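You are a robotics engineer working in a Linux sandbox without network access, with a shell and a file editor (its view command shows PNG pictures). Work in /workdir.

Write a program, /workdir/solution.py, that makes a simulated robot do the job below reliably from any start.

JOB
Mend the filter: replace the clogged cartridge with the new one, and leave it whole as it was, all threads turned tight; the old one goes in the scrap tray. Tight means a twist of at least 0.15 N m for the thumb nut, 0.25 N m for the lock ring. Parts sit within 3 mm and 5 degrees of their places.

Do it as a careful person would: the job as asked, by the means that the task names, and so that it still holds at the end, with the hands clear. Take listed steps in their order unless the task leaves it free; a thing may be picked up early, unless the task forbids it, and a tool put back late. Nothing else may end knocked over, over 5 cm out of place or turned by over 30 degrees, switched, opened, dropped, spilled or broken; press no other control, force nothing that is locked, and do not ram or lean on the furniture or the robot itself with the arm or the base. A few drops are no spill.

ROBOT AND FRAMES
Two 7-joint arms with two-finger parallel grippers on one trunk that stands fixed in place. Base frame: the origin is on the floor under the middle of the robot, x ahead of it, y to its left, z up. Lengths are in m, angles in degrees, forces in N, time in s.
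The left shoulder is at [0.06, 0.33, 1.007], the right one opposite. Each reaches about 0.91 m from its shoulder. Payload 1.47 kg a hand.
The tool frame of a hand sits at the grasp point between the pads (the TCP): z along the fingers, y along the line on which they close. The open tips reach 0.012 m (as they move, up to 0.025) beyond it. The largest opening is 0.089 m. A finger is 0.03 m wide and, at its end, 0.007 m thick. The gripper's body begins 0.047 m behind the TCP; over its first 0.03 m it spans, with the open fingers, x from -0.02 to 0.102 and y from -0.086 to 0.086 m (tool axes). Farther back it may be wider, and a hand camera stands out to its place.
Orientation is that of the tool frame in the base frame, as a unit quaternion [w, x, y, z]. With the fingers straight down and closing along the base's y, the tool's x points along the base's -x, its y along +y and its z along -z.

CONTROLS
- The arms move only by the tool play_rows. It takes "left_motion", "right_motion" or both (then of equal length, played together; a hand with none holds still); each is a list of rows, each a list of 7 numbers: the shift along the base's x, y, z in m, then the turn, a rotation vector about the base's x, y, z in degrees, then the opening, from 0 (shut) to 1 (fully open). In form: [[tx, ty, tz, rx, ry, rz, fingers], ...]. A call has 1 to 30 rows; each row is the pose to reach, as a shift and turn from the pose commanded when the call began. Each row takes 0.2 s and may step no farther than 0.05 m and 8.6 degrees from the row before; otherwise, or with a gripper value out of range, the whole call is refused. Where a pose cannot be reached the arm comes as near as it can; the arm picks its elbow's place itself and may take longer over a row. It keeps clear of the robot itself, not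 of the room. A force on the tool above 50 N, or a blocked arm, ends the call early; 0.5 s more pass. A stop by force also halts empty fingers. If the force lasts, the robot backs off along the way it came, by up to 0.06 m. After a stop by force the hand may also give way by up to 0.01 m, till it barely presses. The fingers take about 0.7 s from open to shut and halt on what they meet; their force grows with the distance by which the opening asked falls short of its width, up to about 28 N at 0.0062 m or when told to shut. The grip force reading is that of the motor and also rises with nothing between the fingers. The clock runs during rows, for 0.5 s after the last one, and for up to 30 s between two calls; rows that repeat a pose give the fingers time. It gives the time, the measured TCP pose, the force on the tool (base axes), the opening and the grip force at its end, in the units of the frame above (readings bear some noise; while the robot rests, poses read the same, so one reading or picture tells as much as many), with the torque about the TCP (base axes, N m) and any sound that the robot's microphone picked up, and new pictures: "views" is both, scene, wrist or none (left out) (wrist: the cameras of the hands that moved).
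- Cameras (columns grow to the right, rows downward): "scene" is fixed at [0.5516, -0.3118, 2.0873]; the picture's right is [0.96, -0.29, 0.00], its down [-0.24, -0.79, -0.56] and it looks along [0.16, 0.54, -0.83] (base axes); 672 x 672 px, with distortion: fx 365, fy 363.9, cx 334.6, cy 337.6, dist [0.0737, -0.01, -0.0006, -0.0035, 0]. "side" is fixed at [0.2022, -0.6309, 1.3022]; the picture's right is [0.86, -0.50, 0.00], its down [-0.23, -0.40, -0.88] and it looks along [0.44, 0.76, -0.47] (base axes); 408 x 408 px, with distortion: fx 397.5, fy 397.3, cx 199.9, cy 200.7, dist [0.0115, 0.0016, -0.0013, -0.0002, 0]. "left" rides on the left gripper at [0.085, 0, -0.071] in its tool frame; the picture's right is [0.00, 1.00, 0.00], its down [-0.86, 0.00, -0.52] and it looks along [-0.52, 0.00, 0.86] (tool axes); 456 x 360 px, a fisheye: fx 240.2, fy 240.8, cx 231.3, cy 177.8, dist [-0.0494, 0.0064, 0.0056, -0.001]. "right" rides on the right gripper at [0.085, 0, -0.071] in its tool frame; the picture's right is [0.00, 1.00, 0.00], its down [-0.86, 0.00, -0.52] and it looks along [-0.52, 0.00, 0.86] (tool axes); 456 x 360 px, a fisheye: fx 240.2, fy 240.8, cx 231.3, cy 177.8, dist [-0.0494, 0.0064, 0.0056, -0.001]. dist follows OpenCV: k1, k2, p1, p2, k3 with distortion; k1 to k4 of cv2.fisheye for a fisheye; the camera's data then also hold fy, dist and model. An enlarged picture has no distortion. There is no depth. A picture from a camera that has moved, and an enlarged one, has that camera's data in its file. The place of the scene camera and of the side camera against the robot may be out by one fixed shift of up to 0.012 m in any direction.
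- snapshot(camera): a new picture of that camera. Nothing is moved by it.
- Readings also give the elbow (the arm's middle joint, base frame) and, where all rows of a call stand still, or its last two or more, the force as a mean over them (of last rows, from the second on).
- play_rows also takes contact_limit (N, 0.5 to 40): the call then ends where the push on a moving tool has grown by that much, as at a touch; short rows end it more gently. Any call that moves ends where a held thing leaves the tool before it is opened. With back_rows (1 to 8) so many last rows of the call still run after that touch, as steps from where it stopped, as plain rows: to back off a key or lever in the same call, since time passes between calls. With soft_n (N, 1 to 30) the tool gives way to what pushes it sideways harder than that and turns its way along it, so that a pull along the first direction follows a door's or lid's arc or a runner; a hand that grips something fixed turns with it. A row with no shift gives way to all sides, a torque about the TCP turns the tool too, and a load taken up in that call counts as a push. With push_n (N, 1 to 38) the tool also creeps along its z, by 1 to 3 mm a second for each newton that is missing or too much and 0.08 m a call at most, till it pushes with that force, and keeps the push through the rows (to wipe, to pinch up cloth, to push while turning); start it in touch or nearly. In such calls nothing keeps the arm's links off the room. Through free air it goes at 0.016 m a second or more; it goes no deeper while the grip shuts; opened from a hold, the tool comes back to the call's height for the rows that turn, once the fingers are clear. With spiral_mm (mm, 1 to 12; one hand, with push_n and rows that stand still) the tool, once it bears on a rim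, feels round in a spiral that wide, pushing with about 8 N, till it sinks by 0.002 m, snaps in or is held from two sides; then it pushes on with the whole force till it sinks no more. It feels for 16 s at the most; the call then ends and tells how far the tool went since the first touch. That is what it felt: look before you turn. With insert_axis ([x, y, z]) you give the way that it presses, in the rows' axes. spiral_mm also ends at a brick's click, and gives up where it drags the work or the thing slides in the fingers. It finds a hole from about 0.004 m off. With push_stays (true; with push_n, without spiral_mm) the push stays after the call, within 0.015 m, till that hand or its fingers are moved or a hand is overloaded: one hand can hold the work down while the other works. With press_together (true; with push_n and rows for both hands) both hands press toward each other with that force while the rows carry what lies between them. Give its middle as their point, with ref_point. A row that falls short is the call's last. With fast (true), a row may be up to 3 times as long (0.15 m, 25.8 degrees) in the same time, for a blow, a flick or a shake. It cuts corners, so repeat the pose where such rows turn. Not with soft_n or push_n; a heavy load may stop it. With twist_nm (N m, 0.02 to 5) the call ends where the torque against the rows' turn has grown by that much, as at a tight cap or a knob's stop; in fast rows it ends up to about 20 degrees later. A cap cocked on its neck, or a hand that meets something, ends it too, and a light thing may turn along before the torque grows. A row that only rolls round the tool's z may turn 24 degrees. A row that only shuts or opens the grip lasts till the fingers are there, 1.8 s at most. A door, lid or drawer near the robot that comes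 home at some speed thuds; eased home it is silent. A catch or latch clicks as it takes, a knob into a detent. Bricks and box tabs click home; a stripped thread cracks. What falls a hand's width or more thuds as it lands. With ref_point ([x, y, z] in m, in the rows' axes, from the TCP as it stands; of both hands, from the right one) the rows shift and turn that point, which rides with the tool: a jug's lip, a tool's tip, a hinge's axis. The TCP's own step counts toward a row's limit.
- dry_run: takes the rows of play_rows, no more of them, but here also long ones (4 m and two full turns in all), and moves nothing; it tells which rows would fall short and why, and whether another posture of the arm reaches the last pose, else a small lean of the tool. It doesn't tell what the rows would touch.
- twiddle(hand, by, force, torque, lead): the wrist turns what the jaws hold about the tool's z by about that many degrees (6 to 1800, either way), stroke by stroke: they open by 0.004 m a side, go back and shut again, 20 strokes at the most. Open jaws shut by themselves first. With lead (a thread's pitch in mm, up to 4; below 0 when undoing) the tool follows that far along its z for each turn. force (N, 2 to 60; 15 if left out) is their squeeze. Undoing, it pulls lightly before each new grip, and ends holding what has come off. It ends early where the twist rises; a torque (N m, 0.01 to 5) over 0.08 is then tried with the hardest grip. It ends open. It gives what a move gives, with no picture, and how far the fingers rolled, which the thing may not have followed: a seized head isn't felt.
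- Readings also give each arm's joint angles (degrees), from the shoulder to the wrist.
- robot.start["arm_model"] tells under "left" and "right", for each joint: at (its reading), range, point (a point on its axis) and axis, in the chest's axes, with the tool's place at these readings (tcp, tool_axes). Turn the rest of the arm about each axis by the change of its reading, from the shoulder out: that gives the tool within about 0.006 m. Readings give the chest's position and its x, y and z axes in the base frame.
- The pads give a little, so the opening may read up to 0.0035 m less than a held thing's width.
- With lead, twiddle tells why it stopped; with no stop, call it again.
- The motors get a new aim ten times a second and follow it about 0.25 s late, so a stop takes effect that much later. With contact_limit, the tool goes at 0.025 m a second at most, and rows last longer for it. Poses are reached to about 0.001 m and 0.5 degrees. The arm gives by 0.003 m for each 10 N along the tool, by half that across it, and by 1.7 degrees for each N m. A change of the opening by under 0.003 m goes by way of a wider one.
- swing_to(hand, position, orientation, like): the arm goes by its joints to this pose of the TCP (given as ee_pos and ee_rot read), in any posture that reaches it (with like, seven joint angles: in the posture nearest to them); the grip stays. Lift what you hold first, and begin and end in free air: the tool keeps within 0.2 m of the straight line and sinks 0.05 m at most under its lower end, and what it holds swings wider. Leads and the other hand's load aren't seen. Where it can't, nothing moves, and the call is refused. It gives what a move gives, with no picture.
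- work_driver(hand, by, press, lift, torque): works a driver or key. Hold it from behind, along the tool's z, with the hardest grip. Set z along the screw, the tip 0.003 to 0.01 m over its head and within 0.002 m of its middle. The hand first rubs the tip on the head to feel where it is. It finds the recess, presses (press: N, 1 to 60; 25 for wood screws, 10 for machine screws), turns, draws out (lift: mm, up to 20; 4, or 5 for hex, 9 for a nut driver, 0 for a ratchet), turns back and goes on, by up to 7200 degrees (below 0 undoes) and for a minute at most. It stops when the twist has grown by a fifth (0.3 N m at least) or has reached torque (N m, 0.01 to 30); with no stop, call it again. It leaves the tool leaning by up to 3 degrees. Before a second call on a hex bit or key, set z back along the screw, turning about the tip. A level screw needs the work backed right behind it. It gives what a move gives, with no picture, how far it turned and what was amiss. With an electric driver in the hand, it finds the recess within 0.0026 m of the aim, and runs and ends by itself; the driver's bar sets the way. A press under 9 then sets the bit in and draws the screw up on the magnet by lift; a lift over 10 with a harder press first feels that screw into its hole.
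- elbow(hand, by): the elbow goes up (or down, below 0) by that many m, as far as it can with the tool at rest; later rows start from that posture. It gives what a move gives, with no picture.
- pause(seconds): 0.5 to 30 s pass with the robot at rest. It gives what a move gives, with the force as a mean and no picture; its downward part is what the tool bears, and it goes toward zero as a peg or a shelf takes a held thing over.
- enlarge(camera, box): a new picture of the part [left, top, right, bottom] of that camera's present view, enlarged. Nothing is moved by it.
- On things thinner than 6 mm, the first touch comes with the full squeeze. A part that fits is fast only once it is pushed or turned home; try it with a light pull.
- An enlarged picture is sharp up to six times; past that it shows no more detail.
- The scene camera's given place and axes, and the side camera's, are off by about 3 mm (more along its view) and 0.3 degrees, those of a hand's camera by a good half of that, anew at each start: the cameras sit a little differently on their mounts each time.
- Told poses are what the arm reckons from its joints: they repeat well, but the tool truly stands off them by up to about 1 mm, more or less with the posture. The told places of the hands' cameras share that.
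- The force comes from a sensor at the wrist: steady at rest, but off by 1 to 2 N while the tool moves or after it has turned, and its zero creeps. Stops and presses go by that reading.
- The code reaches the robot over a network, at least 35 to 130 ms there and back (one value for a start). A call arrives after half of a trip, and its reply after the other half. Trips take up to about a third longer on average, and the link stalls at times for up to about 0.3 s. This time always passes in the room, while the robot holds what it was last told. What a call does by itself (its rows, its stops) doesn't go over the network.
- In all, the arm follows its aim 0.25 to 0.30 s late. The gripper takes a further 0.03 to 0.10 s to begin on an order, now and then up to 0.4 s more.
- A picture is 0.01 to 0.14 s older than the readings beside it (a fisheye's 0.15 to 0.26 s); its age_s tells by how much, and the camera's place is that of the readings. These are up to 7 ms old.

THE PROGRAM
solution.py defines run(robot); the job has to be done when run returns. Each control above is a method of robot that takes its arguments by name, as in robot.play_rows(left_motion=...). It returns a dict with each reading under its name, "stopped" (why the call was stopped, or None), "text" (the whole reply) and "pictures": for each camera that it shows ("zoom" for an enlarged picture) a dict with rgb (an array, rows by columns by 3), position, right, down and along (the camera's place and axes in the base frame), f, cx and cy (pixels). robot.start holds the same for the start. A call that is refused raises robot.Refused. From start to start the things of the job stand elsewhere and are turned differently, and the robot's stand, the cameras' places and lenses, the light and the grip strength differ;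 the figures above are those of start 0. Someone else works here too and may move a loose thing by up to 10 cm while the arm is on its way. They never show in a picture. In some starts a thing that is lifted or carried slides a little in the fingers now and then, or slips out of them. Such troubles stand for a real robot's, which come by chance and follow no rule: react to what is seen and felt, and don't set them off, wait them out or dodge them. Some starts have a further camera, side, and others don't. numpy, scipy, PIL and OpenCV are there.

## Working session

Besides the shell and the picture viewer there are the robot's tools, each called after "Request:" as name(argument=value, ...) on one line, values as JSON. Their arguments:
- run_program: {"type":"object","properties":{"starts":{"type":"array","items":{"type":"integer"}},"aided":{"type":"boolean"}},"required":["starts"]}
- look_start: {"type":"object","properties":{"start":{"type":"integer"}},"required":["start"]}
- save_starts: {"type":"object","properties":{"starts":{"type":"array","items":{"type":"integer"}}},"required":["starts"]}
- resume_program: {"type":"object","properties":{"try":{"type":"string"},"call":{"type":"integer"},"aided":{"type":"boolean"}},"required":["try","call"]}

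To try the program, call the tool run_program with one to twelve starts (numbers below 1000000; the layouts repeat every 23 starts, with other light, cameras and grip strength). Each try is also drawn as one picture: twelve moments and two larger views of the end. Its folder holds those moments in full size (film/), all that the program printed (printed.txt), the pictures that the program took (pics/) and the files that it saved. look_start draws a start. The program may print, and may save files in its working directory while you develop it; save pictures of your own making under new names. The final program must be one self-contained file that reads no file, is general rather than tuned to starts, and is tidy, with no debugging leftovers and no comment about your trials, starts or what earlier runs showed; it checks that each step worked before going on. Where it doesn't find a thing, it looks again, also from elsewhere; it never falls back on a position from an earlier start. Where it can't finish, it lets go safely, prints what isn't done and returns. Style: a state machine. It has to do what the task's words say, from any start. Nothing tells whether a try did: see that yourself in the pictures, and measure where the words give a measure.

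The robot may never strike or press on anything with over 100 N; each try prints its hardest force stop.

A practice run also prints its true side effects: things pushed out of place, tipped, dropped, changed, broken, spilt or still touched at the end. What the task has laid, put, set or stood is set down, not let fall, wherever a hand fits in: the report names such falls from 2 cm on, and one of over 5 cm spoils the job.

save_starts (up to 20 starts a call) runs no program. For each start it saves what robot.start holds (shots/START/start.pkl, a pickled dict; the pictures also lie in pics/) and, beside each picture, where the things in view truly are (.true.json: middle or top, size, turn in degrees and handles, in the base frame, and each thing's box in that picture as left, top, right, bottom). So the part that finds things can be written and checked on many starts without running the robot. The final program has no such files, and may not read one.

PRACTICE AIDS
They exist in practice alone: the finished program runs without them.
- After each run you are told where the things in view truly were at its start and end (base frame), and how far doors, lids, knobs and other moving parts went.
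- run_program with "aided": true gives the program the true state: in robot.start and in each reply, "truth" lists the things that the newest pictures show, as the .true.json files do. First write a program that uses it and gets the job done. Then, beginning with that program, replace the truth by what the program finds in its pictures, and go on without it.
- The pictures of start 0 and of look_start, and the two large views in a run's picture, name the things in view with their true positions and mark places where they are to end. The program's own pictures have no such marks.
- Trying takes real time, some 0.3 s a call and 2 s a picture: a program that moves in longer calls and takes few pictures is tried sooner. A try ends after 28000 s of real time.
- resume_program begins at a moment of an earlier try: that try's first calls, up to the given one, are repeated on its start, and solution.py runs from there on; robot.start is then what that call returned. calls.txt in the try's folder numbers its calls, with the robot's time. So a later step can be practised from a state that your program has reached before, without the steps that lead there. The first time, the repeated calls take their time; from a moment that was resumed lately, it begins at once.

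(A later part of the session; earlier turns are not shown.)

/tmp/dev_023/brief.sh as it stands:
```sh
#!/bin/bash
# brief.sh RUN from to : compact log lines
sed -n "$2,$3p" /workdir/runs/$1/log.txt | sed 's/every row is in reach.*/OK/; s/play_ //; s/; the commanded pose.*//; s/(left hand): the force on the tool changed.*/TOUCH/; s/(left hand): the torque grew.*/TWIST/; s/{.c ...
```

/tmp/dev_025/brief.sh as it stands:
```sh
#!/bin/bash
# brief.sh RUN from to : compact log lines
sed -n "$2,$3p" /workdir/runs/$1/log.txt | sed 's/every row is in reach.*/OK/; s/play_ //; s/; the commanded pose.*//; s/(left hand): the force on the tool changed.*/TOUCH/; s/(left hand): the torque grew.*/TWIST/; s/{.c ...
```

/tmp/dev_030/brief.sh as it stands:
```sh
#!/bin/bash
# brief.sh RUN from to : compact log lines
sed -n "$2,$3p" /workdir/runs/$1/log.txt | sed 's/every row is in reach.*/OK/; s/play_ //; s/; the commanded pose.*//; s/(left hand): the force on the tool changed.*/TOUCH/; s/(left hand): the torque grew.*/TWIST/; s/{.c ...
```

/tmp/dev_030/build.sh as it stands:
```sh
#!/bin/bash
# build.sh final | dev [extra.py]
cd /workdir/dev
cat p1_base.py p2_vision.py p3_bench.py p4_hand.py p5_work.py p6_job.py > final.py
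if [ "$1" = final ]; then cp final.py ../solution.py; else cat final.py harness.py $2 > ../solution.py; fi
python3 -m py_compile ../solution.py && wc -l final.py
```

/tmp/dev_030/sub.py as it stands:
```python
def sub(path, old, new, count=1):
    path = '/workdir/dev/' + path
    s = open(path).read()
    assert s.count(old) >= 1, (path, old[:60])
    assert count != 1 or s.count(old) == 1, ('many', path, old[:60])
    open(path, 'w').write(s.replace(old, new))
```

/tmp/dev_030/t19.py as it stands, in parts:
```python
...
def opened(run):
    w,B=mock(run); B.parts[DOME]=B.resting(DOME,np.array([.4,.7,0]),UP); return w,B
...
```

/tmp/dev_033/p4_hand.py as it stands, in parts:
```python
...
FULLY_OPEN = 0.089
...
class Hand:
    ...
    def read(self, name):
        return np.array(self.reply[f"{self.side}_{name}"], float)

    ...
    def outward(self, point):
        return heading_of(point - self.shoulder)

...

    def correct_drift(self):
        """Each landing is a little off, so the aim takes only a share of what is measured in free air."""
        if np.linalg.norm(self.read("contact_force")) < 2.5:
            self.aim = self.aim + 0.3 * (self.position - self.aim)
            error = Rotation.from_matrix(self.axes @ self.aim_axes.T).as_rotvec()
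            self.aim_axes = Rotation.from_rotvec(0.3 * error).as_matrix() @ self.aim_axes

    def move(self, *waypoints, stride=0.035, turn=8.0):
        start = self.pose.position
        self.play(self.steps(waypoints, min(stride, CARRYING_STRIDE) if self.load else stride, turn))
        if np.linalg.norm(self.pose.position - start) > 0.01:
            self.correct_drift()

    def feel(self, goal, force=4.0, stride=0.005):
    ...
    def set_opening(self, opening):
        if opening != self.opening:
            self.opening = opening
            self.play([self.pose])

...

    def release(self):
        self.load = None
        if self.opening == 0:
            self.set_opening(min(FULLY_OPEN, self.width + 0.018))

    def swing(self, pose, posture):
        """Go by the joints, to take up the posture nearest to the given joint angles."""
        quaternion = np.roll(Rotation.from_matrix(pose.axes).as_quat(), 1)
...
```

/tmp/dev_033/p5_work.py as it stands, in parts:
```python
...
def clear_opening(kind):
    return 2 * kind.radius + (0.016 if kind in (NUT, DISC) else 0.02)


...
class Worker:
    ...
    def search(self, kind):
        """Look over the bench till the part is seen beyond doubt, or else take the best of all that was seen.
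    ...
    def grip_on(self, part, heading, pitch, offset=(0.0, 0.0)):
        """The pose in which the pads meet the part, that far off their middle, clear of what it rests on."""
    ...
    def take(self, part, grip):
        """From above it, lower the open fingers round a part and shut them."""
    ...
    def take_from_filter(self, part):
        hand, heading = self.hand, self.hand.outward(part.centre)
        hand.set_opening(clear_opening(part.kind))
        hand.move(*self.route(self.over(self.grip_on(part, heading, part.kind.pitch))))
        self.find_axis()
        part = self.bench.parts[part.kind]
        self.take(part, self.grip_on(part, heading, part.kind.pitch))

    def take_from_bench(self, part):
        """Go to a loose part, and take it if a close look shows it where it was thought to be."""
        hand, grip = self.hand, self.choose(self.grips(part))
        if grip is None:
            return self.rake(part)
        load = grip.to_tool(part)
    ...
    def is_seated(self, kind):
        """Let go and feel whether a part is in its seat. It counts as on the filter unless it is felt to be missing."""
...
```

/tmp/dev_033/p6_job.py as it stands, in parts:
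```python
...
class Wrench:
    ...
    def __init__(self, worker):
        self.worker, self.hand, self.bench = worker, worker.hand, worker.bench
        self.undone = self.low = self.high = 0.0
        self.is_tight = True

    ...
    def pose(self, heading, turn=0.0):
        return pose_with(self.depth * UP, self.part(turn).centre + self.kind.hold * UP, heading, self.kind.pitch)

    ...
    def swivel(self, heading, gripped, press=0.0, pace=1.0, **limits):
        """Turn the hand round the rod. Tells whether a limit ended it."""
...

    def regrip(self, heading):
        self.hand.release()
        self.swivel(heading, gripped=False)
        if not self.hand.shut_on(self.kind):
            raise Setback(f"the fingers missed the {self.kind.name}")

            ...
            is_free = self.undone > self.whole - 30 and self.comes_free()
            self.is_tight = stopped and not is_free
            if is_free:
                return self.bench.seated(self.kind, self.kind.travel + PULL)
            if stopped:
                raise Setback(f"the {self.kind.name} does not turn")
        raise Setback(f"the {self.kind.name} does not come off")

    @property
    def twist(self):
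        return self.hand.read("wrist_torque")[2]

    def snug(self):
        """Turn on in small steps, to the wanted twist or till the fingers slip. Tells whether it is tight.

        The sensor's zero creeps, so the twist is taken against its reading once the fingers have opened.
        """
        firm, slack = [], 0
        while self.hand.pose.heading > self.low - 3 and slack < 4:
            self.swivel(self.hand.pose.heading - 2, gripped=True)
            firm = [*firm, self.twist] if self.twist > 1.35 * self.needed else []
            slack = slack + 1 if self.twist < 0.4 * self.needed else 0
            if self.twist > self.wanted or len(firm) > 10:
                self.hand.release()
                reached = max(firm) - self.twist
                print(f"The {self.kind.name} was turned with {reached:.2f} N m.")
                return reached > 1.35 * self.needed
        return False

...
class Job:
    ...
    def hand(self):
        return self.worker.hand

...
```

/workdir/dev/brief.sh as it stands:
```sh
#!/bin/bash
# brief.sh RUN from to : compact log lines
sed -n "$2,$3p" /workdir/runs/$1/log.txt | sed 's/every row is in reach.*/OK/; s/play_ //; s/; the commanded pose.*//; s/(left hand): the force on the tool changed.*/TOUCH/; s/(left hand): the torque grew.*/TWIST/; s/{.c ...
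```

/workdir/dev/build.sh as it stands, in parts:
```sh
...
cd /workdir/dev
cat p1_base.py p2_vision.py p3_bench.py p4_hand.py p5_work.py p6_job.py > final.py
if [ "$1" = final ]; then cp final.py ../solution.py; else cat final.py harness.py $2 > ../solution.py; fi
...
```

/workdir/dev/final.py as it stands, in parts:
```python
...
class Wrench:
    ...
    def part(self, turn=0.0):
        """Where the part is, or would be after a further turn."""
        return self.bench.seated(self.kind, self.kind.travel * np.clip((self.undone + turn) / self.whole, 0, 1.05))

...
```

```bash
cd /workdir; PYTHONPATH=dev python3 - <<'E'
from sub import sub
sub('p6_job.py','''        self.undone = self.low = self.high = 0.0
''','''        self.undone = self.low = self.high = self.zero = 0.0
''')
sub('p6_job.py','''    def regrip(self, heading):
        self.hand.release()
        self.swivel(heading, gripped=False)
        if not''','''    @property
    def twist(self):
        return self.hand.read("wrist_torque")[2] - self.zero

    def regrip(self, heading):
        """Take a new grip at that heading. The twist counts from what is read while the fingers are open."""
        self.hand.release()
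        self.swivel(heading, gripped=False)
        self.zero += self.twist
        if not''')
sub('p6_job.py','''    @property
    def twist(self):
        return self.hand.read("wrist_torque")[2]

    def snug(self):
''','''    def snug(self):
''')
sub('p6_job.py','''        The sensor's zero creeps, so the twist is taken against its reading once the fingers have opened.
        """
        firm, slack = [], 0
''','''        The sensor's zero drifts, so it is read with open fingers both before and after.
        """
        self.regrip(self.hand.pose.heading)
        firm, slack = [], 0
''')
E
sed -n '/def regrip/,/def comes_free/p;/def snug/,/def cocked/p' dev/p6_job.py; dev/build.sh dev
```

```text
    def regrip(self, heading):
        """Take a new grip at that heading. The twist counts from what is read while the fingers are open."""
        self.hand.release()
        self.swivel(heading, gripped=False)
        self.zero += self.twist
        if not self.hand.shut_on(self.kind):
            raise Setback(f"the fingers missed the {self.kind.name}")

    def comes_free(self):
    def snug(self):
        """Turn on in small steps, to the wanted twist or till the fingers slip. Tells whether it is tight.

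        The sensor's zero drifts, so it is read with open fingers both before and after.
        """
        self.regrip(self.hand.pose.heading)
        firm, slack = [], 0
        while self.hand.pose.heading > self.low - 3 and slack < 4:
            self.swivel(self.hand.pose.heading - 2, gripped=True)
            firm = [*firm, self.twist] if self.twist > 1.35 * self.needed else []
            slack = slack + 1 if self.twist < 0.4 * self.needed else 0
            if self.twist > self.wanted or len(firm) > 10:
                self.hand.release()
                reached = max(firm) - self.twist
                print(f"The {self.kind.name} was turned with {reached:.2f} N m.")
                return reached > 1.35 * self.needed
        return False

    def tighten(self):
        """Screw the part home; the first strokes press it on to the thread's start."""
        least, self.is_tight = min(self.undone, 0.0) - 0.6 * self.whole, False
        while self.undone > least and not self.is_tight:
            if self.hand.opening > 0 or self.hand.pose.heading < self.low + 10:
                self.regrip(self.high)
            press = 0.0007 if self.undone > self.whole - 300 else 0.0
            pace = 0.5 if self.undone < self.high - self.low + 40 else 1.0
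            self.is_tight = self.swivel(self.low, True, press, pace, twist_nm=0.7 * self.needed + 0.03) and self.snug()

    @property
    def cocked(self):
1819 final.py
```

Request:
run_program(starts=[115,118,124,61], aided=true)

```text
start 115: the program ran to its end; ended at 859 s after 467 calls; force stops 0; side effects: none; picture: runs/034_start115/film.png
truly, at the start (base frame, m): filter head middle [0.687, 0.11, 0.829], turned -45.0 degrees; new cartridge middle [0.727, 0.393, 0.756], turned 175.0 degrees; end disc middle [0.687, 0.11, 0.893], turned -45.0 degrees; filter dome middle [0.687, 0.11, 0.866], turned -45.0 degrees; thumb nut middle [0.687, 0.11, 0.904], turned -45.0 degrees; lock ring middle [0.687, 0.11, 0.81], turned -45.0 degrees; clogged cartridge middle [0.687, 0.11, 0.852], turned -45.0 degrees; filter scrap top [0.65, -0.213, 0.753], turned -96.0 degrees
truly, at the end (base frame, m): filter head middle [0.685, 0.113, 0.829], turned -45.0 degrees; new cartridge middle [0.685, 0.112, 0.852], turned -2.0 degrees; end disc middle [0.685, 0.113, 0.893], turned -47.0 degrees; filter dome middle [0.686, 0.113, 0.866], turned -45.0 degrees; thumb nut middle [0.685, 0.113, 0.904], turned 77.0 degrees; lock ring middle [0.685, 0.113, 0.81], turned 16.0 degrees; clogged cartridge middle [0.652, -0.213, 0.789], turned -38.0 degrees; filter scrap top [0.65, -0.213, 0.753], turned -96.0 degrees; filter board middle [0.677, 0.025, 0.744], turned -96.0 degrees
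The thumb nut was turned with 0.34 N m.
The lock ring was turned with 0.58 N m.
The filter is mended.
visits {'FIT_NEW': 2} real 2005

start 118: the program ran to its end; ended at 940 s after 495 calls; force stops 0; side effects: none; picture: runs/034_start118/film.png
truly, at the start (base frame, m): filter head middle [0.723, 0.149, 0.829], turned -51.0 degrees; new cartridge middle [0.668, 0.277, 0.785], turned -175.0 degrees; end disc middle [0.723, 0.149, 0.893], turned -51.0 degrees; filter dome middle [0.723, 0.149, 0.866], turned -51.0 degrees; thumb nut middle [0.723, 0.149, 0.904], turned -51.0 degrees; lock ring middle [0.723, 0.149, 0.81], turned -51.0 degrees; clogged cartridge middle [0.723, 0.149, 0.852], turned -51.0 degrees; filter scrap top [0.707, -0.202, 0.753], turned -88.0 degrees
truly, at the end (base frame, m): filter head middle [0.724, 0.15, 0.829], turned -51.0 degrees; new cartridge middle [0.724, 0.151, 0.852], turned 174.0 degrees; end disc middle [0.724, 0.15, 0.893], turned 175.0 degrees; filter dome middle [0.725, 0.15, 0.866], turned -51.0 degrees; thumb nut middle [0.724, 0.15, 0.904], turned 83.0 degrees; lock ring middle [0.724, 0.15, 0.81], turned -23.0 degrees; clogged cartridge middle [0.711, -0.204, 0.789], turned -61.0 degrees; filter scrap top [0.708, -0.202, 0.753], turned -88.0 degrees; filter board middle [0.699, 0.038, 0.744], turned -88.0 degrees
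FIT_DISC: the fingers missed the end disc
The thumb nut was turned with 0.35 N m.
The lock ring was turned with 0.67 N m.
The filter is mended.
visits {'FIT_DISC': 2} real 2270

start 124: the program ran to its end; ended at 1631 s after 1081 calls; force stops 0; side effects: none; picture: runs/034_start124/film.png
truly, at the start (base frame, m): filter head middle [0.705, 0.248, 0.829], turned -106.0 degrees; new cartridge middle [0.598, 0.39, 0.785], turned -157.0 degrees; end disc middle [0.705, 0.248, 0.893], turned -106.0 degrees; filter dome middle [0.705, 0.248, 0.866], turned -106.0 degrees; thumb nut middle [0.705, 0.248, 0.904], turned -106.0 degrees; lock ring middle [0.705, 0.248, 0.81], turned -106.0 degrees; clogged cartridge middle [0.705, 0.248, 0.852], turned -106.0 degrees; filter scrap top [0.683, 0.036, 0.753], turned -89.0 degrees; filter board middle [0.678, 0.276, 0.744], turned -89.0 degrees
truly, at the end (base frame, m): filter head middle [0.708, 0.248, 0.829], turned -106.0 degrees; new cartridge middle [0.708, 0.248, 0.852], turned -170.0 degrees; end disc middle [0.708, 0.248, 0.893], turned -108.0 degrees; filter dome middle [0.7, 0.44, 0.804], turned -90.0 degrees; thumb nut middle [0.6, 0.52, 0.755], turned 42.0 degrees; lock ring middle [0.701, 0.441, 0.758], turned -65.0 degrees; clogged cartridge middle [0.687, 0.035, 0.789], turned -110.0 degrees; filter scrap top [0.684, 0.036, 0.753], turned -89.0 degrees; filter board middle [0.678, 0.276, 0.744], turned -89.0 degrees; scrap tray middle [0.684, 0.036, 0.764], turned -89.0 degrees
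FIT_DISC: the end disc is not in its seat
FIT_DISC: the fingers missed the end disc
FIT_DISC: the fingers missed the end disc
FIT_DISC: the end disc keeps eluding the hand
FIT_DISC: the fingers missed the end disc
FIT_DISC: the end disc keeps eluding the hand
FIT_DISC: the end disc keeps eluding the hand
FIT_DISC: the end disc keeps eluding the hand
FIT_DISC: the end disc keeps eluding the hand
FIT_DISC: the end disc keeps eluding the hand
FIT_DISC: the end disc keeps eluding the hand
FIT_DISC: the end disc keeps eluding the hand
FIT_DISC: the end disc cannot be reached
FIT_DISC: the end disc keeps eluding the hand
FIT_DISC: the end disc keeps eluding the hand
FIT_DISC: the end disc keeps eluding the hand
Gave up at FIT_DISC. Not done: putting the end disc back; tightening the thumb nut; putting the dome back; tightening the lock ring
visits {'FIT_DISC': 16} real 3617

start 61: the program ran to its end; ended at 1037 s after 510 calls; force stops 0; side effects: none; picture: runs/034_start61/film.png
truly, at the start (base frame, m): filter head middle [0.713, 0.19, 0.829], turned -99.0 degrees; new cartridge middle [0.693, 0.346, 0.785], turned 20.0 degrees; end disc middle [0.713, 0.19, 0.893], turned -99.0 degrees; filter dome middle [0.713, 0.19, 0.866], turned -99.0 degrees; thumb nut middle [0.713, 0.19, 0.904], turned -99.0 degrees; lock ring middle [0.713, 0.19, 0.81], turned -99.0 degrees; clogged cartridge middle [0.713, 0.19, 0.852], turned -99.0 degrees; filter scrap top [0.769, -0.046, 0.753], turned -89.0 degrees
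truly, at the end (base frame, m): filter head middle [0.716, 0.191, 0.829], turned -99.0 degrees; new cartridge middle [0.717, 0.19, 0.852], turned 10.0 degrees; end disc middle [0.716, 0.191, 0.893], turned -100.0 degrees; filter dome middle [0.717, 0.191, 0.866], turned -99.0 degrees; thumb nut middle [0.716, 0.191, 0.904], turned 82.0 degrees; lock ring middle [0.716, 0.191, 0.81], turned -34.0 degrees; clogged cartridge middle [0.773, -0.045, 0.789], turned -99.0 degrees; filter scrap top [0.77, -0.045, 0.753], turned -89.0 degrees; filter board middle [0.767, 0.195, 0.744], turned -89.0 degrees
PARK_NUT: the thumb nut slipped out
The thumb nut was turned with 0.33 N m.
The lock ring was turned with 0.56 N m.
The filter is mended.
visits {'PARK_NUT': 3} real 2413
```

```bash
cd /workdir; n=$(grep -n "===== fit_disc" runs/034_start124/log.txt | head -1 | cut -d: -f1); W=200 dev/brief.sh 034_start124 $((n-12)) $((n+62)) | grep -v "enlar\|dry_r.*OK"; grep MISFIT runs/034_*/log.txt
```

```text
180 move<lower_on<thread_on<put_on t=345.9 p=[0.7025,0.248,0.9987] h=-7.4 a=70.1 F=[-0.3,0.2,0.0] Tz=-0.01 w=0.034
181 feel<lower_on<thread_on<put_on t=351.3 p=[0.7029,0.2487,0.888] h=-7.3 a=70.2 F=[0.2,0.0,-0.2] Tz=-0.01 w=0.034
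182 feel<lower_on<thread_on<put_on t=353.1 p=[0.7029,0.2482,0.88] h=-7.4 a=70.1 F=[-0.4,-0.1,-0.3] Tz=-0.01 w=0.034 stopped in row 6 TOUCH
183 wiggle<lower_on<thread_on<put_on t=359.5 p=[0.7004,0.2484,0.8761] h=-7.0 a=69.0 F=[0.4,-0.6,0.8] Tz=0.0 w=0.034 the left tool went since the first touch: [-0.0024,0.0001,0.0002] stopped in row 2 (
184 set_opening<release<is_seated<confirm t=360.8 p=[0.7004,0.2484,0.8761] h=-7.0 a=69.0 F=[-0.1,0.1,0.1] Tz=-0.01 w=0.052
185 move<is_seated<confirm<fit t=362.3 p=[0.7007,0.2485,0.9622] h=-7.0 a=69.0 F=[-0.2,0.3,0.1] Tz=-0.02 w=0.052
186 move<misfit<_mis<is_seated t=364.5 p=[0.7078,0.2473,0.9581] h=-7.3 a=90.2 F=[-1.4,0.4,0.4] Tz=0.01 w=0.052
187 set_opening<misfit<_mis<is_seated t=365.5 p=[0.7077,0.2474,0.9582] h=-7.3 a=90.2 F=[-1.2,0.4,0.4] Tz=0.01 w=0.0201
188 feel<misfit<_mis<is_seated t=368.1 p=[0.708,0.2473,0.917] h=-7.3 a=90.2 F=[0.0,-0.1,0.2] Tz=0.01 w=0.0201
189 feel<misfit<_mis<is_seated t=369.8 p=[0.7085,0.247,0.9129] h=-7.3 a=90.2 F=[0.1,0.3,0.6] Tz=0.0 w=0.0201 stopped in row 5 TOUCH
190 move<misfit<_mis<is_seated t=370.9 p=[0.7079,0.2471,0.9589] h=-7.3 a=90.2 F=[0.0,-0.1,-0.2] Tz=-0.01 w=0.0201
      MISFIT new cartridge 0.8
===== fit_disc t 370.9 call 190
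192 set_opening<take_from_bench<pick<thread_on t=372.3 p=[0.7078,0.2473,0.9588] h=-7.3 a=90.2 F=[0.2,-0.3,-0.1] Tz=0.0 w=0.05
193 move<take_from_bench<pick<thread_on t=375.3 p=[0.5812,0.1988,0.8296] h=-14.1 a=90.0 F=[0.1,-0.1,-0.1] Tz=0.0 w=0.05
      FIT#28 end disc c=[0.581  0.1992 0.7536] tilt=0 hd=0 score=0.72 moved=0.4 true=[0.58,0.2,0.754] tilt 0 err=[ 1.  -0.8 -0.4] 0.1s
195 move<take_from_bench<pick<thread_on t=376.4 p=[0.5805,0.1995,0.83] h=-14.1 a=89.9 F=[0.0,0.0,-0.1] Tz=-0.01 w=0.05
196 feel<take<take_from_bench<pick t=379.6 p=[0.5802,0.1995,0.7751] h=-14.1 a=90.0 F=[-0.2,0.1,-0.1] Tz=0.0 w=0.05
197 set_opening<shut_on<take<take_from_bench t=381.3 p=[0.5807,0.1989,0.7749] h=-14.1 a=89.9 F=[-0.1,-0.1,-0.1] Tz=0.0 w=0.0337
      FIT#29 end disc c=[0.58   0.1989 0.7534] tilt=0 hd=0 score=0.63 moved=0.7 true=[0.579,0.199,0.754] tilt 0 err=[ 1.  -0.1 -0.6] 0.1s
199 feel<lift<thread_on<put_on t=383.1 p=[0.5806,0.1991,0.7899] h=-14.1 a=89.9 F=[-0.3,0.4,0.1] Tz=0.0 w=0.0337
200 move<lift<thread_on<put_on t=386.0 p=[0.5805,0.1988,0.9656] h=-14.1 a=89.9 F=[0.1,0.2,-0.1] Tz=0.0 w=0.0337
201 move<thread_on<put_on<fit t=389.0 p=[0.6795,0.2509,0.9645] h=-7.5 a=90.0 F=[0.0,0.1,-0.2] Tz=0.0 w=0.0337
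      FIT#30 rod's tip c=[0.7077 0.2472 0.9096] tilt=0 hd=0 score=0.92 moved=0.1 true=[0.707,0.248,0.829] tilt 0 err=[ 0.7 -0.8 80.6] 0.1s
      FIT#31 rod's tip c=[0.7077 0.2472 0.9096] tilt=0 hd=0 score=0.92 moved=0.0 true=[0.707,0.248,0.829] tilt 0 err=[ 0.7 -0.8 80.6] 0.0s
      FIT#32 end disc c=[0.6785 0.2508 0.943 ] tilt=0 hd=0 score=0.63 moved=0.3 true=[0.678,0.251,0.944] tilt 0 err=[ 0.5 -0.2 -1. ] 0.0s
203 move<lower_on<thread_on<put_on t=390.4 p=[0.7082,0.2472,0.9652] h=-7.5 a=90.0 F=[-0.1,0.2,-0.3] Tz=0.01 w=0.0337
204 feel<lower_on<thread_on<put_on t=392.8 p=[0.7089,0.2471,0.9259] h=-7.5 a=90.0 F=[0.3,0.1,-0.2] Tz=0.0 w=0.0337
205 feel<lower_on<thread_on<put_on t=394.5 p=[0.7089,0.2467,0.9215] h=-7.5 a=90.0 F=[0.1,0.2,-0.2] Tz=-0.02 w=0.0337 stopped in row 5 TOUCH
206 wiggle<lower_on<thread_on<put_on t=412.5 p=[0.7082,0.2481,0.9139] h=-8.3 a=89.7 F=[-0.1,-7.7,4.3] Tz=0.01 w=0.0337 the left tool went since the first touch: [-0.0008,0.0012,0.0001]
207 set_opening<release<is_seated<confirm t=414.2 p=[0.7088,0.2564,0.9112] h=-8.3 a=89.9 F=[0.2,0.1,0.0] Tz=-0.01 w=0.0517
208 move<is_seated<confirm<fit t=415.4 p=[0.7089,0.2563,0.9553] h=-7.7 a=90.1 F=[-0.5,0.0,0.2] Tz=-0.01 w=0.0517
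209 move<misfit<_mis<is_seated t=416.3 p=[0.7083,0.2528,0.9566] h=-7.2 a=90.2 F=[0.0,-0.1,-0.3] Tz=-0.02 w=0.0517
210 set_opening<misfit<_mis<is_seated t=417.5 p=[0.7084,0.2529,0.9567] h=-7.2 a=90.4 F=[-0.5,-0.1,-0.2] Tz=-0.01 w=0.0124
211 feel<misfit<_mis<is_seated t=419.5 p=[0.7075,0.2527,0.9348] h=-7.2 a=90.5 F=[-0.1,0.1,0.8] Tz=0.0 w=0.0124 stopped in row 7 TOUCH
212 move<misfit<_mis<is_seated t=420.6 p=[0.7075,0.2531,0.9588] h=-7.2 a=90.4 F=[0.3,0.1,-0.4] Tz=0.0 w=0.0124
      MISFIT end disc 12.7
!!!!! fit_disc Setback the end disc is not in its seat
214 move<withdraw<go_aloft<clear_hand t=423.3 p=[0.556,0.2708,1.0297] h=-7.2 a=89.9 F=[0.1,0.0,-0.2] Tz=0.01 w=0.0124
215 swing swing<go_aloft<clear_hand<attempt t=424.7 p=[0.5299,0.1805,1.1205] h=0.1 a=59.9 F=[1.9,-0.4,-0.8] Tz=0.0 w=0.0124
===== fit_disc t 424.7 call 215
216 set_opening<take_from_filter<pick<thread_on t=425.8 p=[0.53,0.1805,1.1204] h=0.0 a=60.0 F=[2.2,-0.4,-0.9] Tz=0.0 w=0.0496
217 move<take_from_filter<pick<thread_on t=429.0 p=[0.7073,0.2469,0.9582] h=-7.3 a=90.0 F=[0.2,0.2,-0.2] Tz=-0.01 w=0.0496
      FIT#33 end disc c=[0.7158 0.2467 0.9053] tilt=0 hd=0 score=0.50 moved=8.0 true=[0.707,0.248,0.893] tilt 0 err=[ 8.8 -1.3 12.3] 0.1s
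      FIT#34 rod's tip c=[0.7164 0.2452 0.9096] tilt=0 hd=0 score=0.70 moved=1.6 true=[0.707,0.248,0.829] tilt 0 err=[ 9.4 -2.8 80.6] 0.0s
219 feel<take<take_from_filter<pick t=431.4 p=[0.7168,0.2453,0.9269] h=-7.3 a=90.0 F=[-0.1,-0.3,-0.1] Tz=0.0 w=0.0496
220 set_opening<shut_on<take<take_from_filter t=432.6 p=[0.7167,0.2461,0.927] h=-7.2 a=90.0 F=[0.2,1.2,0.1] Tz=0.03 w=0.0077
!!!!! fit_disc Setback the fingers missed the end disc
221 set_opening<release<clear_hand<attempt t=433.6 p=[0.7161,0.2452,0.9271] h=-7.2 a=90.0 F=[-0.1,0.0,0.2] Tz=0.01 w=0.0252
223 move<withdraw<go_aloft<clear_hand t=436.6 p=[0.5555,0.2657,1.0302] h=-7.2 a=90.0 F=[0.1,0.2,0.2] Tz=0.01 w=0.0252
224 swing swing<go_aloft<clear_hand<attempt t=438.0 p=[0.5294,0.1801,1.12] h=0.2 a=60.1 F=[1.6,-0.9,-0.8] Tz=0.04 w=0.0252
===== fit_disc t 438.0 call 224
225 swing swing<go_aloft<overview<candidates t=438.8 p=[0.5297,0.1803,1.1198] h=0.0 a=60.2 F=[1.6,-0.7,-0.9] Tz=0.04 w=0.0252
226 set_opening<overview<candidates<search t=440.2 p=[0.5297,0.1803,1.1198] h=0.0 a=60.2 F=[1.6,-0.8,-0.9] Tz=0.05 w=0.0887
227 snaps snapshot<overview<candidates<search 
      FIT#35 end disc c=[0.6483 0.1944 0.7536] tilt=0 hd=0 score=0.44 moved=12.0 true=[0.707,0.248,0.893] tilt 0 err=[ -58.7  -53.6 -139.4] 0.1s
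      FIT#36 end disc c=[0.6501 0.1857 0.7654] tilt=88 hd=74 score=0.46 moved=20.3 true=[0.707,0.248,0.893] tilt 0 err=[ -56.9  -62.3 -127.6] 0.3s
      FIT#37 end disc c=[0.649  0.1949 0.7596] tilt=22 hd=-159 score=0.44 moved=12.8 true=[0.707,0.248,0.893] tilt 0 err=[ -58.   -53.1 -133.4] 0.6s
      FIT#38 end disc c=[0.7166 0.157  0.7536] tilt=0 hd=0 score=0.27 moved=14.4 true=[0.707,0.248,0.893] tilt 0 err=[   9.6  -91.  -139.4] 0.1s
      FIT#39 end disc c=[0.7132 0.1576 0.765 ] tilt=87 hd=74 score=0.36 moved=14.2 true=[0.707,0.248,0.893] tilt 0 err=[   6.2  -90.4 -128. ] 0.4s
      FIT#40 end disc c=[0.7234 0.1586 0.7631] tilt=39 hd=-84 score=0.30 moved=19.2 true=[0.707,0.248,0.893] tilt 0 err=[  16.4  -89.4 -129.9] 0.6s
      FIT#41 end disc c=[0.7086 0.016  0.7576] tilt=0 hd=0 score=0.32 moved=6.4 true=[0.707,0.248,0.893] tilt 0 err=[   1.6 -232.  -135.4] 0.1s
      FIT#42 end disc c=[0.6952 0.0378 0.7693] tilt=89 hd=60 score=0.40 moved=23.6 true=[0.707,0.248,0.893] tilt 0 err=[ -11.8 -210.2 -123.7] 0.3s
      FIT#43 end disc c=[0.702  0.0116 0.7672] tilt=37 hd=-160 score=0.43 moved=1.8 true=[0.707,0.248,0.893] tilt 0 err=[  -5.  -236.4 -125.8] 0.5s
runs/034_start115/log.txt:      MISFIT dome -0.3
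runs/034_start115/log.txt:      MISFIT new cartridge 0.8
runs/034_start115/log.txt:      MISFIT end disc 0.9
runs/034_start115/log.txt:      MISFIT thumb nut 0.6
runs/034_start115/log.txt:      MISFIT dome 0.0
runs/034_start115/log.txt:      MISFIT dome 0.3
runs/034_start118/log.txt:      MISFIT dome -0.2
runs/034_start118/log.txt:      MISFIT new cartridge 0.7
runs/034_start118/log.txt:      MISFIT end disc 0.7
runs/034_start118/log.txt:      MISFIT thumb nut 0.8
runs/034_start118/log.txt:      MISFIT dome 0.1
runs/034_start118/log.txt:      MISFIT dome 0.1
runs/034_start124/log.txt:      MISFIT dome -0.4
runs/034_start124/log.txt:      MISFIT new cartridge 0.8
runs/034_start124/log.txt:      MISFIT end disc 12.7
runs/034_start61/log.txt:      MISFIT dome 0.3
runs/034_start61/log.txt:      MISFIT thumb nut -9.8
runs/034_start61/log.txt:      MISFIT new cartridge 0.9
runs/034_start61/log.txt:      MISFIT end disc 0.8
runs/034_start61/log.txt:      MISFIT thumb nut 0.9
runs/034_start61/log.txt:      MISFIT dome 0.0
runs/034_start61/log.txt:      MISFIT dome 0.1
```

```bash
cd /workdir; n=$(grep -n "!!!!! fit_disc" runs/034_start118/log.txt | head -1 | cut -d: -f1); W=200 dev/brief.sh 034_start118 $((n-12)) $((n+22)) | grep -v "enlar\|dry_r.*OK"
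```

```text
207 feel<misfit<_mis<is_seated t=451.7 p=[0.7247,0.1503,0.913] h=-15.2 a=90.2 F=[0.2,0.4,0.9] Tz=0.0 w=0.0207 stopped in row 5 TOUCH
208 move<misfit<_mis<is_seated t=453.0 p=[0.724,0.1504,0.9592] h=-15.2 a=90.1 F=[0.0,-0.2,-0.2] Tz=0.0 w=0.0207
      MISFIT new cartridge 0.7
===== fit_disc t 453.0 call 208
210 set_opening<take_from_bench<pick<thread_on t=454.1 p=[0.724,0.1504,0.9589] h=-15.2 a=90.2 F=[0.2,-0.2,-0.3] Tz=0.0 w=0.0501
211 move<take_from_bench<pick<thread_on t=457.6 p=[0.5989,0.2197,0.8301] h=3.4 a=90.0 F=[0.3,0.2,0.2] Tz=-0.01 w=0.0501
      FIT#28 end disc c=[0.6009 0.2204 0.7538] tilt=0 hd=0 score=0.72 moved=2.2 true=[0.6,0.22,0.754] tilt 0 err=[ 0.9  0.4 -0.2] 0.1s
213 move<take_from_bench<pick<thread_on t=458.8 p=[0.6006,0.2205,0.8305] h=3.4 a=90.0 F=[0.3,0.2,0.2] Tz=0.0 w=0.0501
214 feel<take<take_from_bench<pick t=462.1 p=[0.6012,0.2201,0.7753] h=3.4 a=90.0 F=[-0.1,-0.2,-0.1] Tz=0.0 w=0.0501
215 set_opening<shut_on<take<take_from_bench t=463.4 p=[0.6012,0.2202,0.7754] h=3.4 a=90.0 F=[-0.1,-0.1,-0.2] Tz=0.0 w=0.0
!!!!! fit_disc Setback the fingers missed the end disc
216 set_opening<release<clear_hand<attempt t=464.4 p=[0.6012,0.2202,0.7754] h=3.4 a=90.0 F=[0.0,0.0,0.0] Tz=0.0 w=0.0179
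218 move<withdraw<go_aloft<clear_hand t=468.0 p=[0.5496,0.2302,1.0302] h=3.4 a=90.0 F=[0.1,-0.2,-0.2] Tz=0.0 w=0.0179
219 swing swing<go_aloft<clear_hand<attempt t=469.3 p=[0.5294,0.1796,1.1201] h=0.2 a=59.9 F=[0.7,-0.5,0.2] Tz=0.04 w=0.0179
===== fit_disc t 469.3 call 219
220 swing swing<go_aloft<overview<candidates t=470.2 p=[0.5297,0.1797,1.12] h=0.3 a=60.0 F=[1.0,-0.7,0.0] Tz=0.06 w=0.0179
221 set_opening<overview<candidates<search t=471.6 p=[0.5298,0.1797,1.12] h=0.3 a=60.0 F=[1.2,-0.8,-0.2] Tz=0.06 w=0.0888
222 snaps snapshot<overview<candidates<search 
      FIT#29 end disc c=[0.6391 0.3134 0.7538] tilt=0 hd=0 score=0.66 moved=3.3 true=[0.639,0.312,0.754] tilt 0 err=[ 0.1  1.4 -0.2] 0.1s
      FIT#30 end disc c=[0.6397 0.2987 0.7658] tilt=90 hd=104 score=0.39 moved=10.2 true=[0.639,0.312,0.754] tilt 0 err=[  0.7 -13.3  11.8] 0.4s
      FIT#31 end disc c=[0.6392 0.3117 0.7594] tilt=17 hd=150 score=0.64 moved=4.0 true=[0.639,0.312,0.754] tilt 0 err=[ 0.2 -0.3  5.4] 0.7s
225 set_opening<take_from_bench<pick<thread_on t=475.3 p=[0.5298,0.1797,1.12] h=0.3 a=60.0 F=[1.3,-0.7,-0.1] Tz=0.06 w=0.0501
226 move<take_from_bench<pick<thread_on t=479.0 p=[0.6387,0.3139,0.8299] h=-1.5 a=90.0 F=[-0.1,0.0,0.0] Tz=0.0 w=0.0501
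      FIT#32 end disc c=[0.6387 0.3119 0.7538] tilt=0 hd=0 score=0.74 moved=1.6 true=[0.639,0.312,0.754] tilt 0 err=[-0.3 -0.1 -0.2] 0.1s
228 move<take_from_bench<pick<thread_on t=480.2 p=[0.639,0.3115,0.8303] h=-1.5 a=90.0 F=[-0.1,-0.2,-0.2] Tz=0.0 w=0.0501
229 feel<take<take_from_bench<pick t=483.5 p=[0.6384,0.3118,0.7752] h=-1.5 a=90.0 F=[0.3,-0.2,0.0] Tz=0.0 w=0.0501
230 set_opening<shut_on<take<take_from_bench t=484.6 p=[0.6384,0.3119,0.7753] h=-1.5 a=90.0 F=[0.2,0.0,0.1] Tz=0.0 w=0.0336
      FIT#33 end disc c=[0.638  0.3128 0.7538] tilt=0 hd=0 score=0.62 moved=1.0 true=[0.639,0.312,0.754] tilt 0 err=[-1.   0.8 -0.2] 0.1s
```

```bash
cd /workdir; PYTHONPATH=dev python3 - <<'E'
from sub import sub
sub('p4_hand.py','''    def correct_drift(self):
        """Each landing is a little off, so the aim takes only a share of what is measured in free air."""
        if np.linalg.norm(self.read("contact_force")) < 2.5:
            self.aim = self.aim + 0.3 * (self.position - self.aim)
            error = Rotation.from_matrix(self.axes @ self.aim_axes.T).as_rotvec()
            self.aim_axes = Rotation.from_rotvec(0.3 * error).as_matrix() @ self.aim_axes
''','''    def correct_drift(self, share):
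        """Bring the aim to what is measured in free air. Of a small miss, as each landing has, it takes a share."""
        if np.linalg.norm(self.read("contact_force")) < 2.5:
            miss = self.position - self.aim
            self.aim = self.aim + (share if np.linalg.norm(miss) < 0.0025 else 1.0) * miss
            error = Rotation.from_matrix(self.axes @ self.aim_axes.T).as_rotvec()
            self.aim_axes = Rotation.from_rotvec(share * error).as_matrix() @ self.aim_axes
''')
sub('p4_hand.py','''            self.correct_drift()
''','''            self.correct_drift(share=0.3)
''')
sub('p4_hand.py','''    def release(self):
        self.load = None
        if self.opening == 0:
            self.set_opening(min(FULLY_OPEN, self.width + 0.018))
''','''    def release(self):
        """Open the fingers. A hand that was under strain springs aside then."""
        self.load = None
        if self.opening == 0:
            self.set_opening(min(FULLY_OPEN, self.width + 0.018))
            self.correct_drift(share=0.0)
''')
sub('p5_work.py','''        hand, heading = self.hand, self.hand.outward(part.centre)
        hand.set_opening(clear_opening(part.kind))
''','''        """If the fingers miss, the last sight of the rod is not trusted, and the part is felt for."""
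        hand, heading, axis = self.hand, self.hand.outward(part.centre), self.bench.axis
        hand.set_opening(clear_opening(part.kind))
''')
sub('p5_work.py','''        self.take(part, self.grip_on(part, heading, part.kind.pitch))
''','''        try:
            self.take(part, self.grip_on(part, heading, part.kind.pitch))
        except Setback:
            self.bench.axis = axis
            self.is_seated(part.kind)
            raise
''')
E
dev/build.sh final; cmp solution.py dev/final.py && echo same; awk 'length>120' solution.py | wc -l; diff dev/good_033.py solution.py
python3 - <<'E'
# how large are the jumps at release in the logged runs (would the new rule fire in ordinary work)?
import re,glob,numpy as np
J=[]
for f in glob.glob('/workdir/runs/03[24]_*/log.txt'):
    prev=None
    for l in open(f):
        m=re.search(r' p=\[([^\]]*)\]',l)
        if not m: continue
        p=np.array([float(x) for x in m.group(1).split(',')])
        if 'set_opening<release' in l and prev is not None: J.append((np.linalg.norm(p-prev)*1000,f[-18:-8],l[:60]))
        prev=p
J.sort(reverse=True); print(len(J),np.percentile([j[0] for j in J],[50,90,99]).round(1)); [print(round(j[0],1),j[1],j[2]) for j in J[:8]]
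E
```

```text
1828 final.py
same
0
794,795c794,795
<     def correct_drift(self):
<         """Each landing is a little off, so the aim takes only a share of what is measured in free air."""
---
>     def correct_drift(self, share):
>         """Bring the aim to what is measured in free air. Of a small miss, as each landing has, it takes a share."""
797c797,798
<             self.aim = self.aim + 0.3 * (self.position - self.aim)
---
>             miss = self.position - self.aim
>             self.aim = self.aim + (share if np.linalg.norm(miss) < 0.0025 else 1.0) * miss
799c800
<             self.aim_axes = Rotation.from_rotvec(0.3 * error).as_matrix() @ self.aim_axes
---
>             self.aim_axes = Rotation.from_rotvec(share * error).as_matrix() @ self.aim_axes
805c806
<             self.correct_drift()
---
>             self.correct_drift(share=0.3)
831a833
>         """Open the fingers. A hand that was under strain springs aside then."""
834a837
>             self.correct_drift(share=0.0)
1125c1128,1129
<         hand, heading = self.hand, self.hand.outward(part.centre)
---
>         """If the fingers miss, the last sight of the rod is not trusted, and the part is felt for."""
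>         hand, heading, axis = self.hand, self.hand.outward(part.centre), self.bench.axis
1130c1134,1139
<         self.take(part, self.grip_on(part, heading, part.kind.pitch))
---
>         try:
>             self.take(part, self.grip_on(part, heading, part.kind.pitch))
>         except Setback:
>             self.bench.axis = axis
>             self.is_seated(part.kind)
>             raise
1379c1388
<         self.undone = self.low = self.high = 0.0
---
>         self.undone = self.low = self.high = self.zero = 0.0
1406a1416,1419
>     @property
>     def twist(self):
>         return self.hand.read("wrist_torque")[2] - self.zero
> 
1407a1421
>         """Take a new grip at that heading. The twist counts from what is read while the fingers are open."""
1409a1424
>         self.zero += self.twist
1436,1439d1450
<     @property
<     def twist(self):
<         return self.hand.read("wrist_torque")[2]
< 
1443c1454
<         The sensor's zero creeps, so the twist is taken against its reading once the fingers have opened.
---
>         The sensor's zero drifts, so it is read with open fingers both before and after.
1444a1456
>         self.regrip(self.hand.pose.heading)
406 [0.2 1.3 1.9]
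8.7 4_start124 207 play_ set_opening<release<is_seated<confirm t=414.2 p=[0
2.3 4_start115 268 play_ set_opening<release<regrip<tighten t=523.3 p=[0.68
2.3 4_start115 264 play_ set_opening<release<regrip<tighten t=513.6 p=[0.68
2.1 34_start61 284 play_ set_opening<release<approach<tighten_nut t=641.6 p
2.0 4_start118  69 play_ set_opening<release<regrip<undo t=125.2 p=[0.718, 
1.8 4_start118 202 play_ set_opening<release<is_seated<confirm t=442.2 p=[0
1.8 4_start118  83 play_ set_opening<release<regrip<undo t=150.6 p=[0.7178,
1.7 34_start61  99 play_ set_opening<release<regrip<undo t=195.1 p=[0.7149,
```

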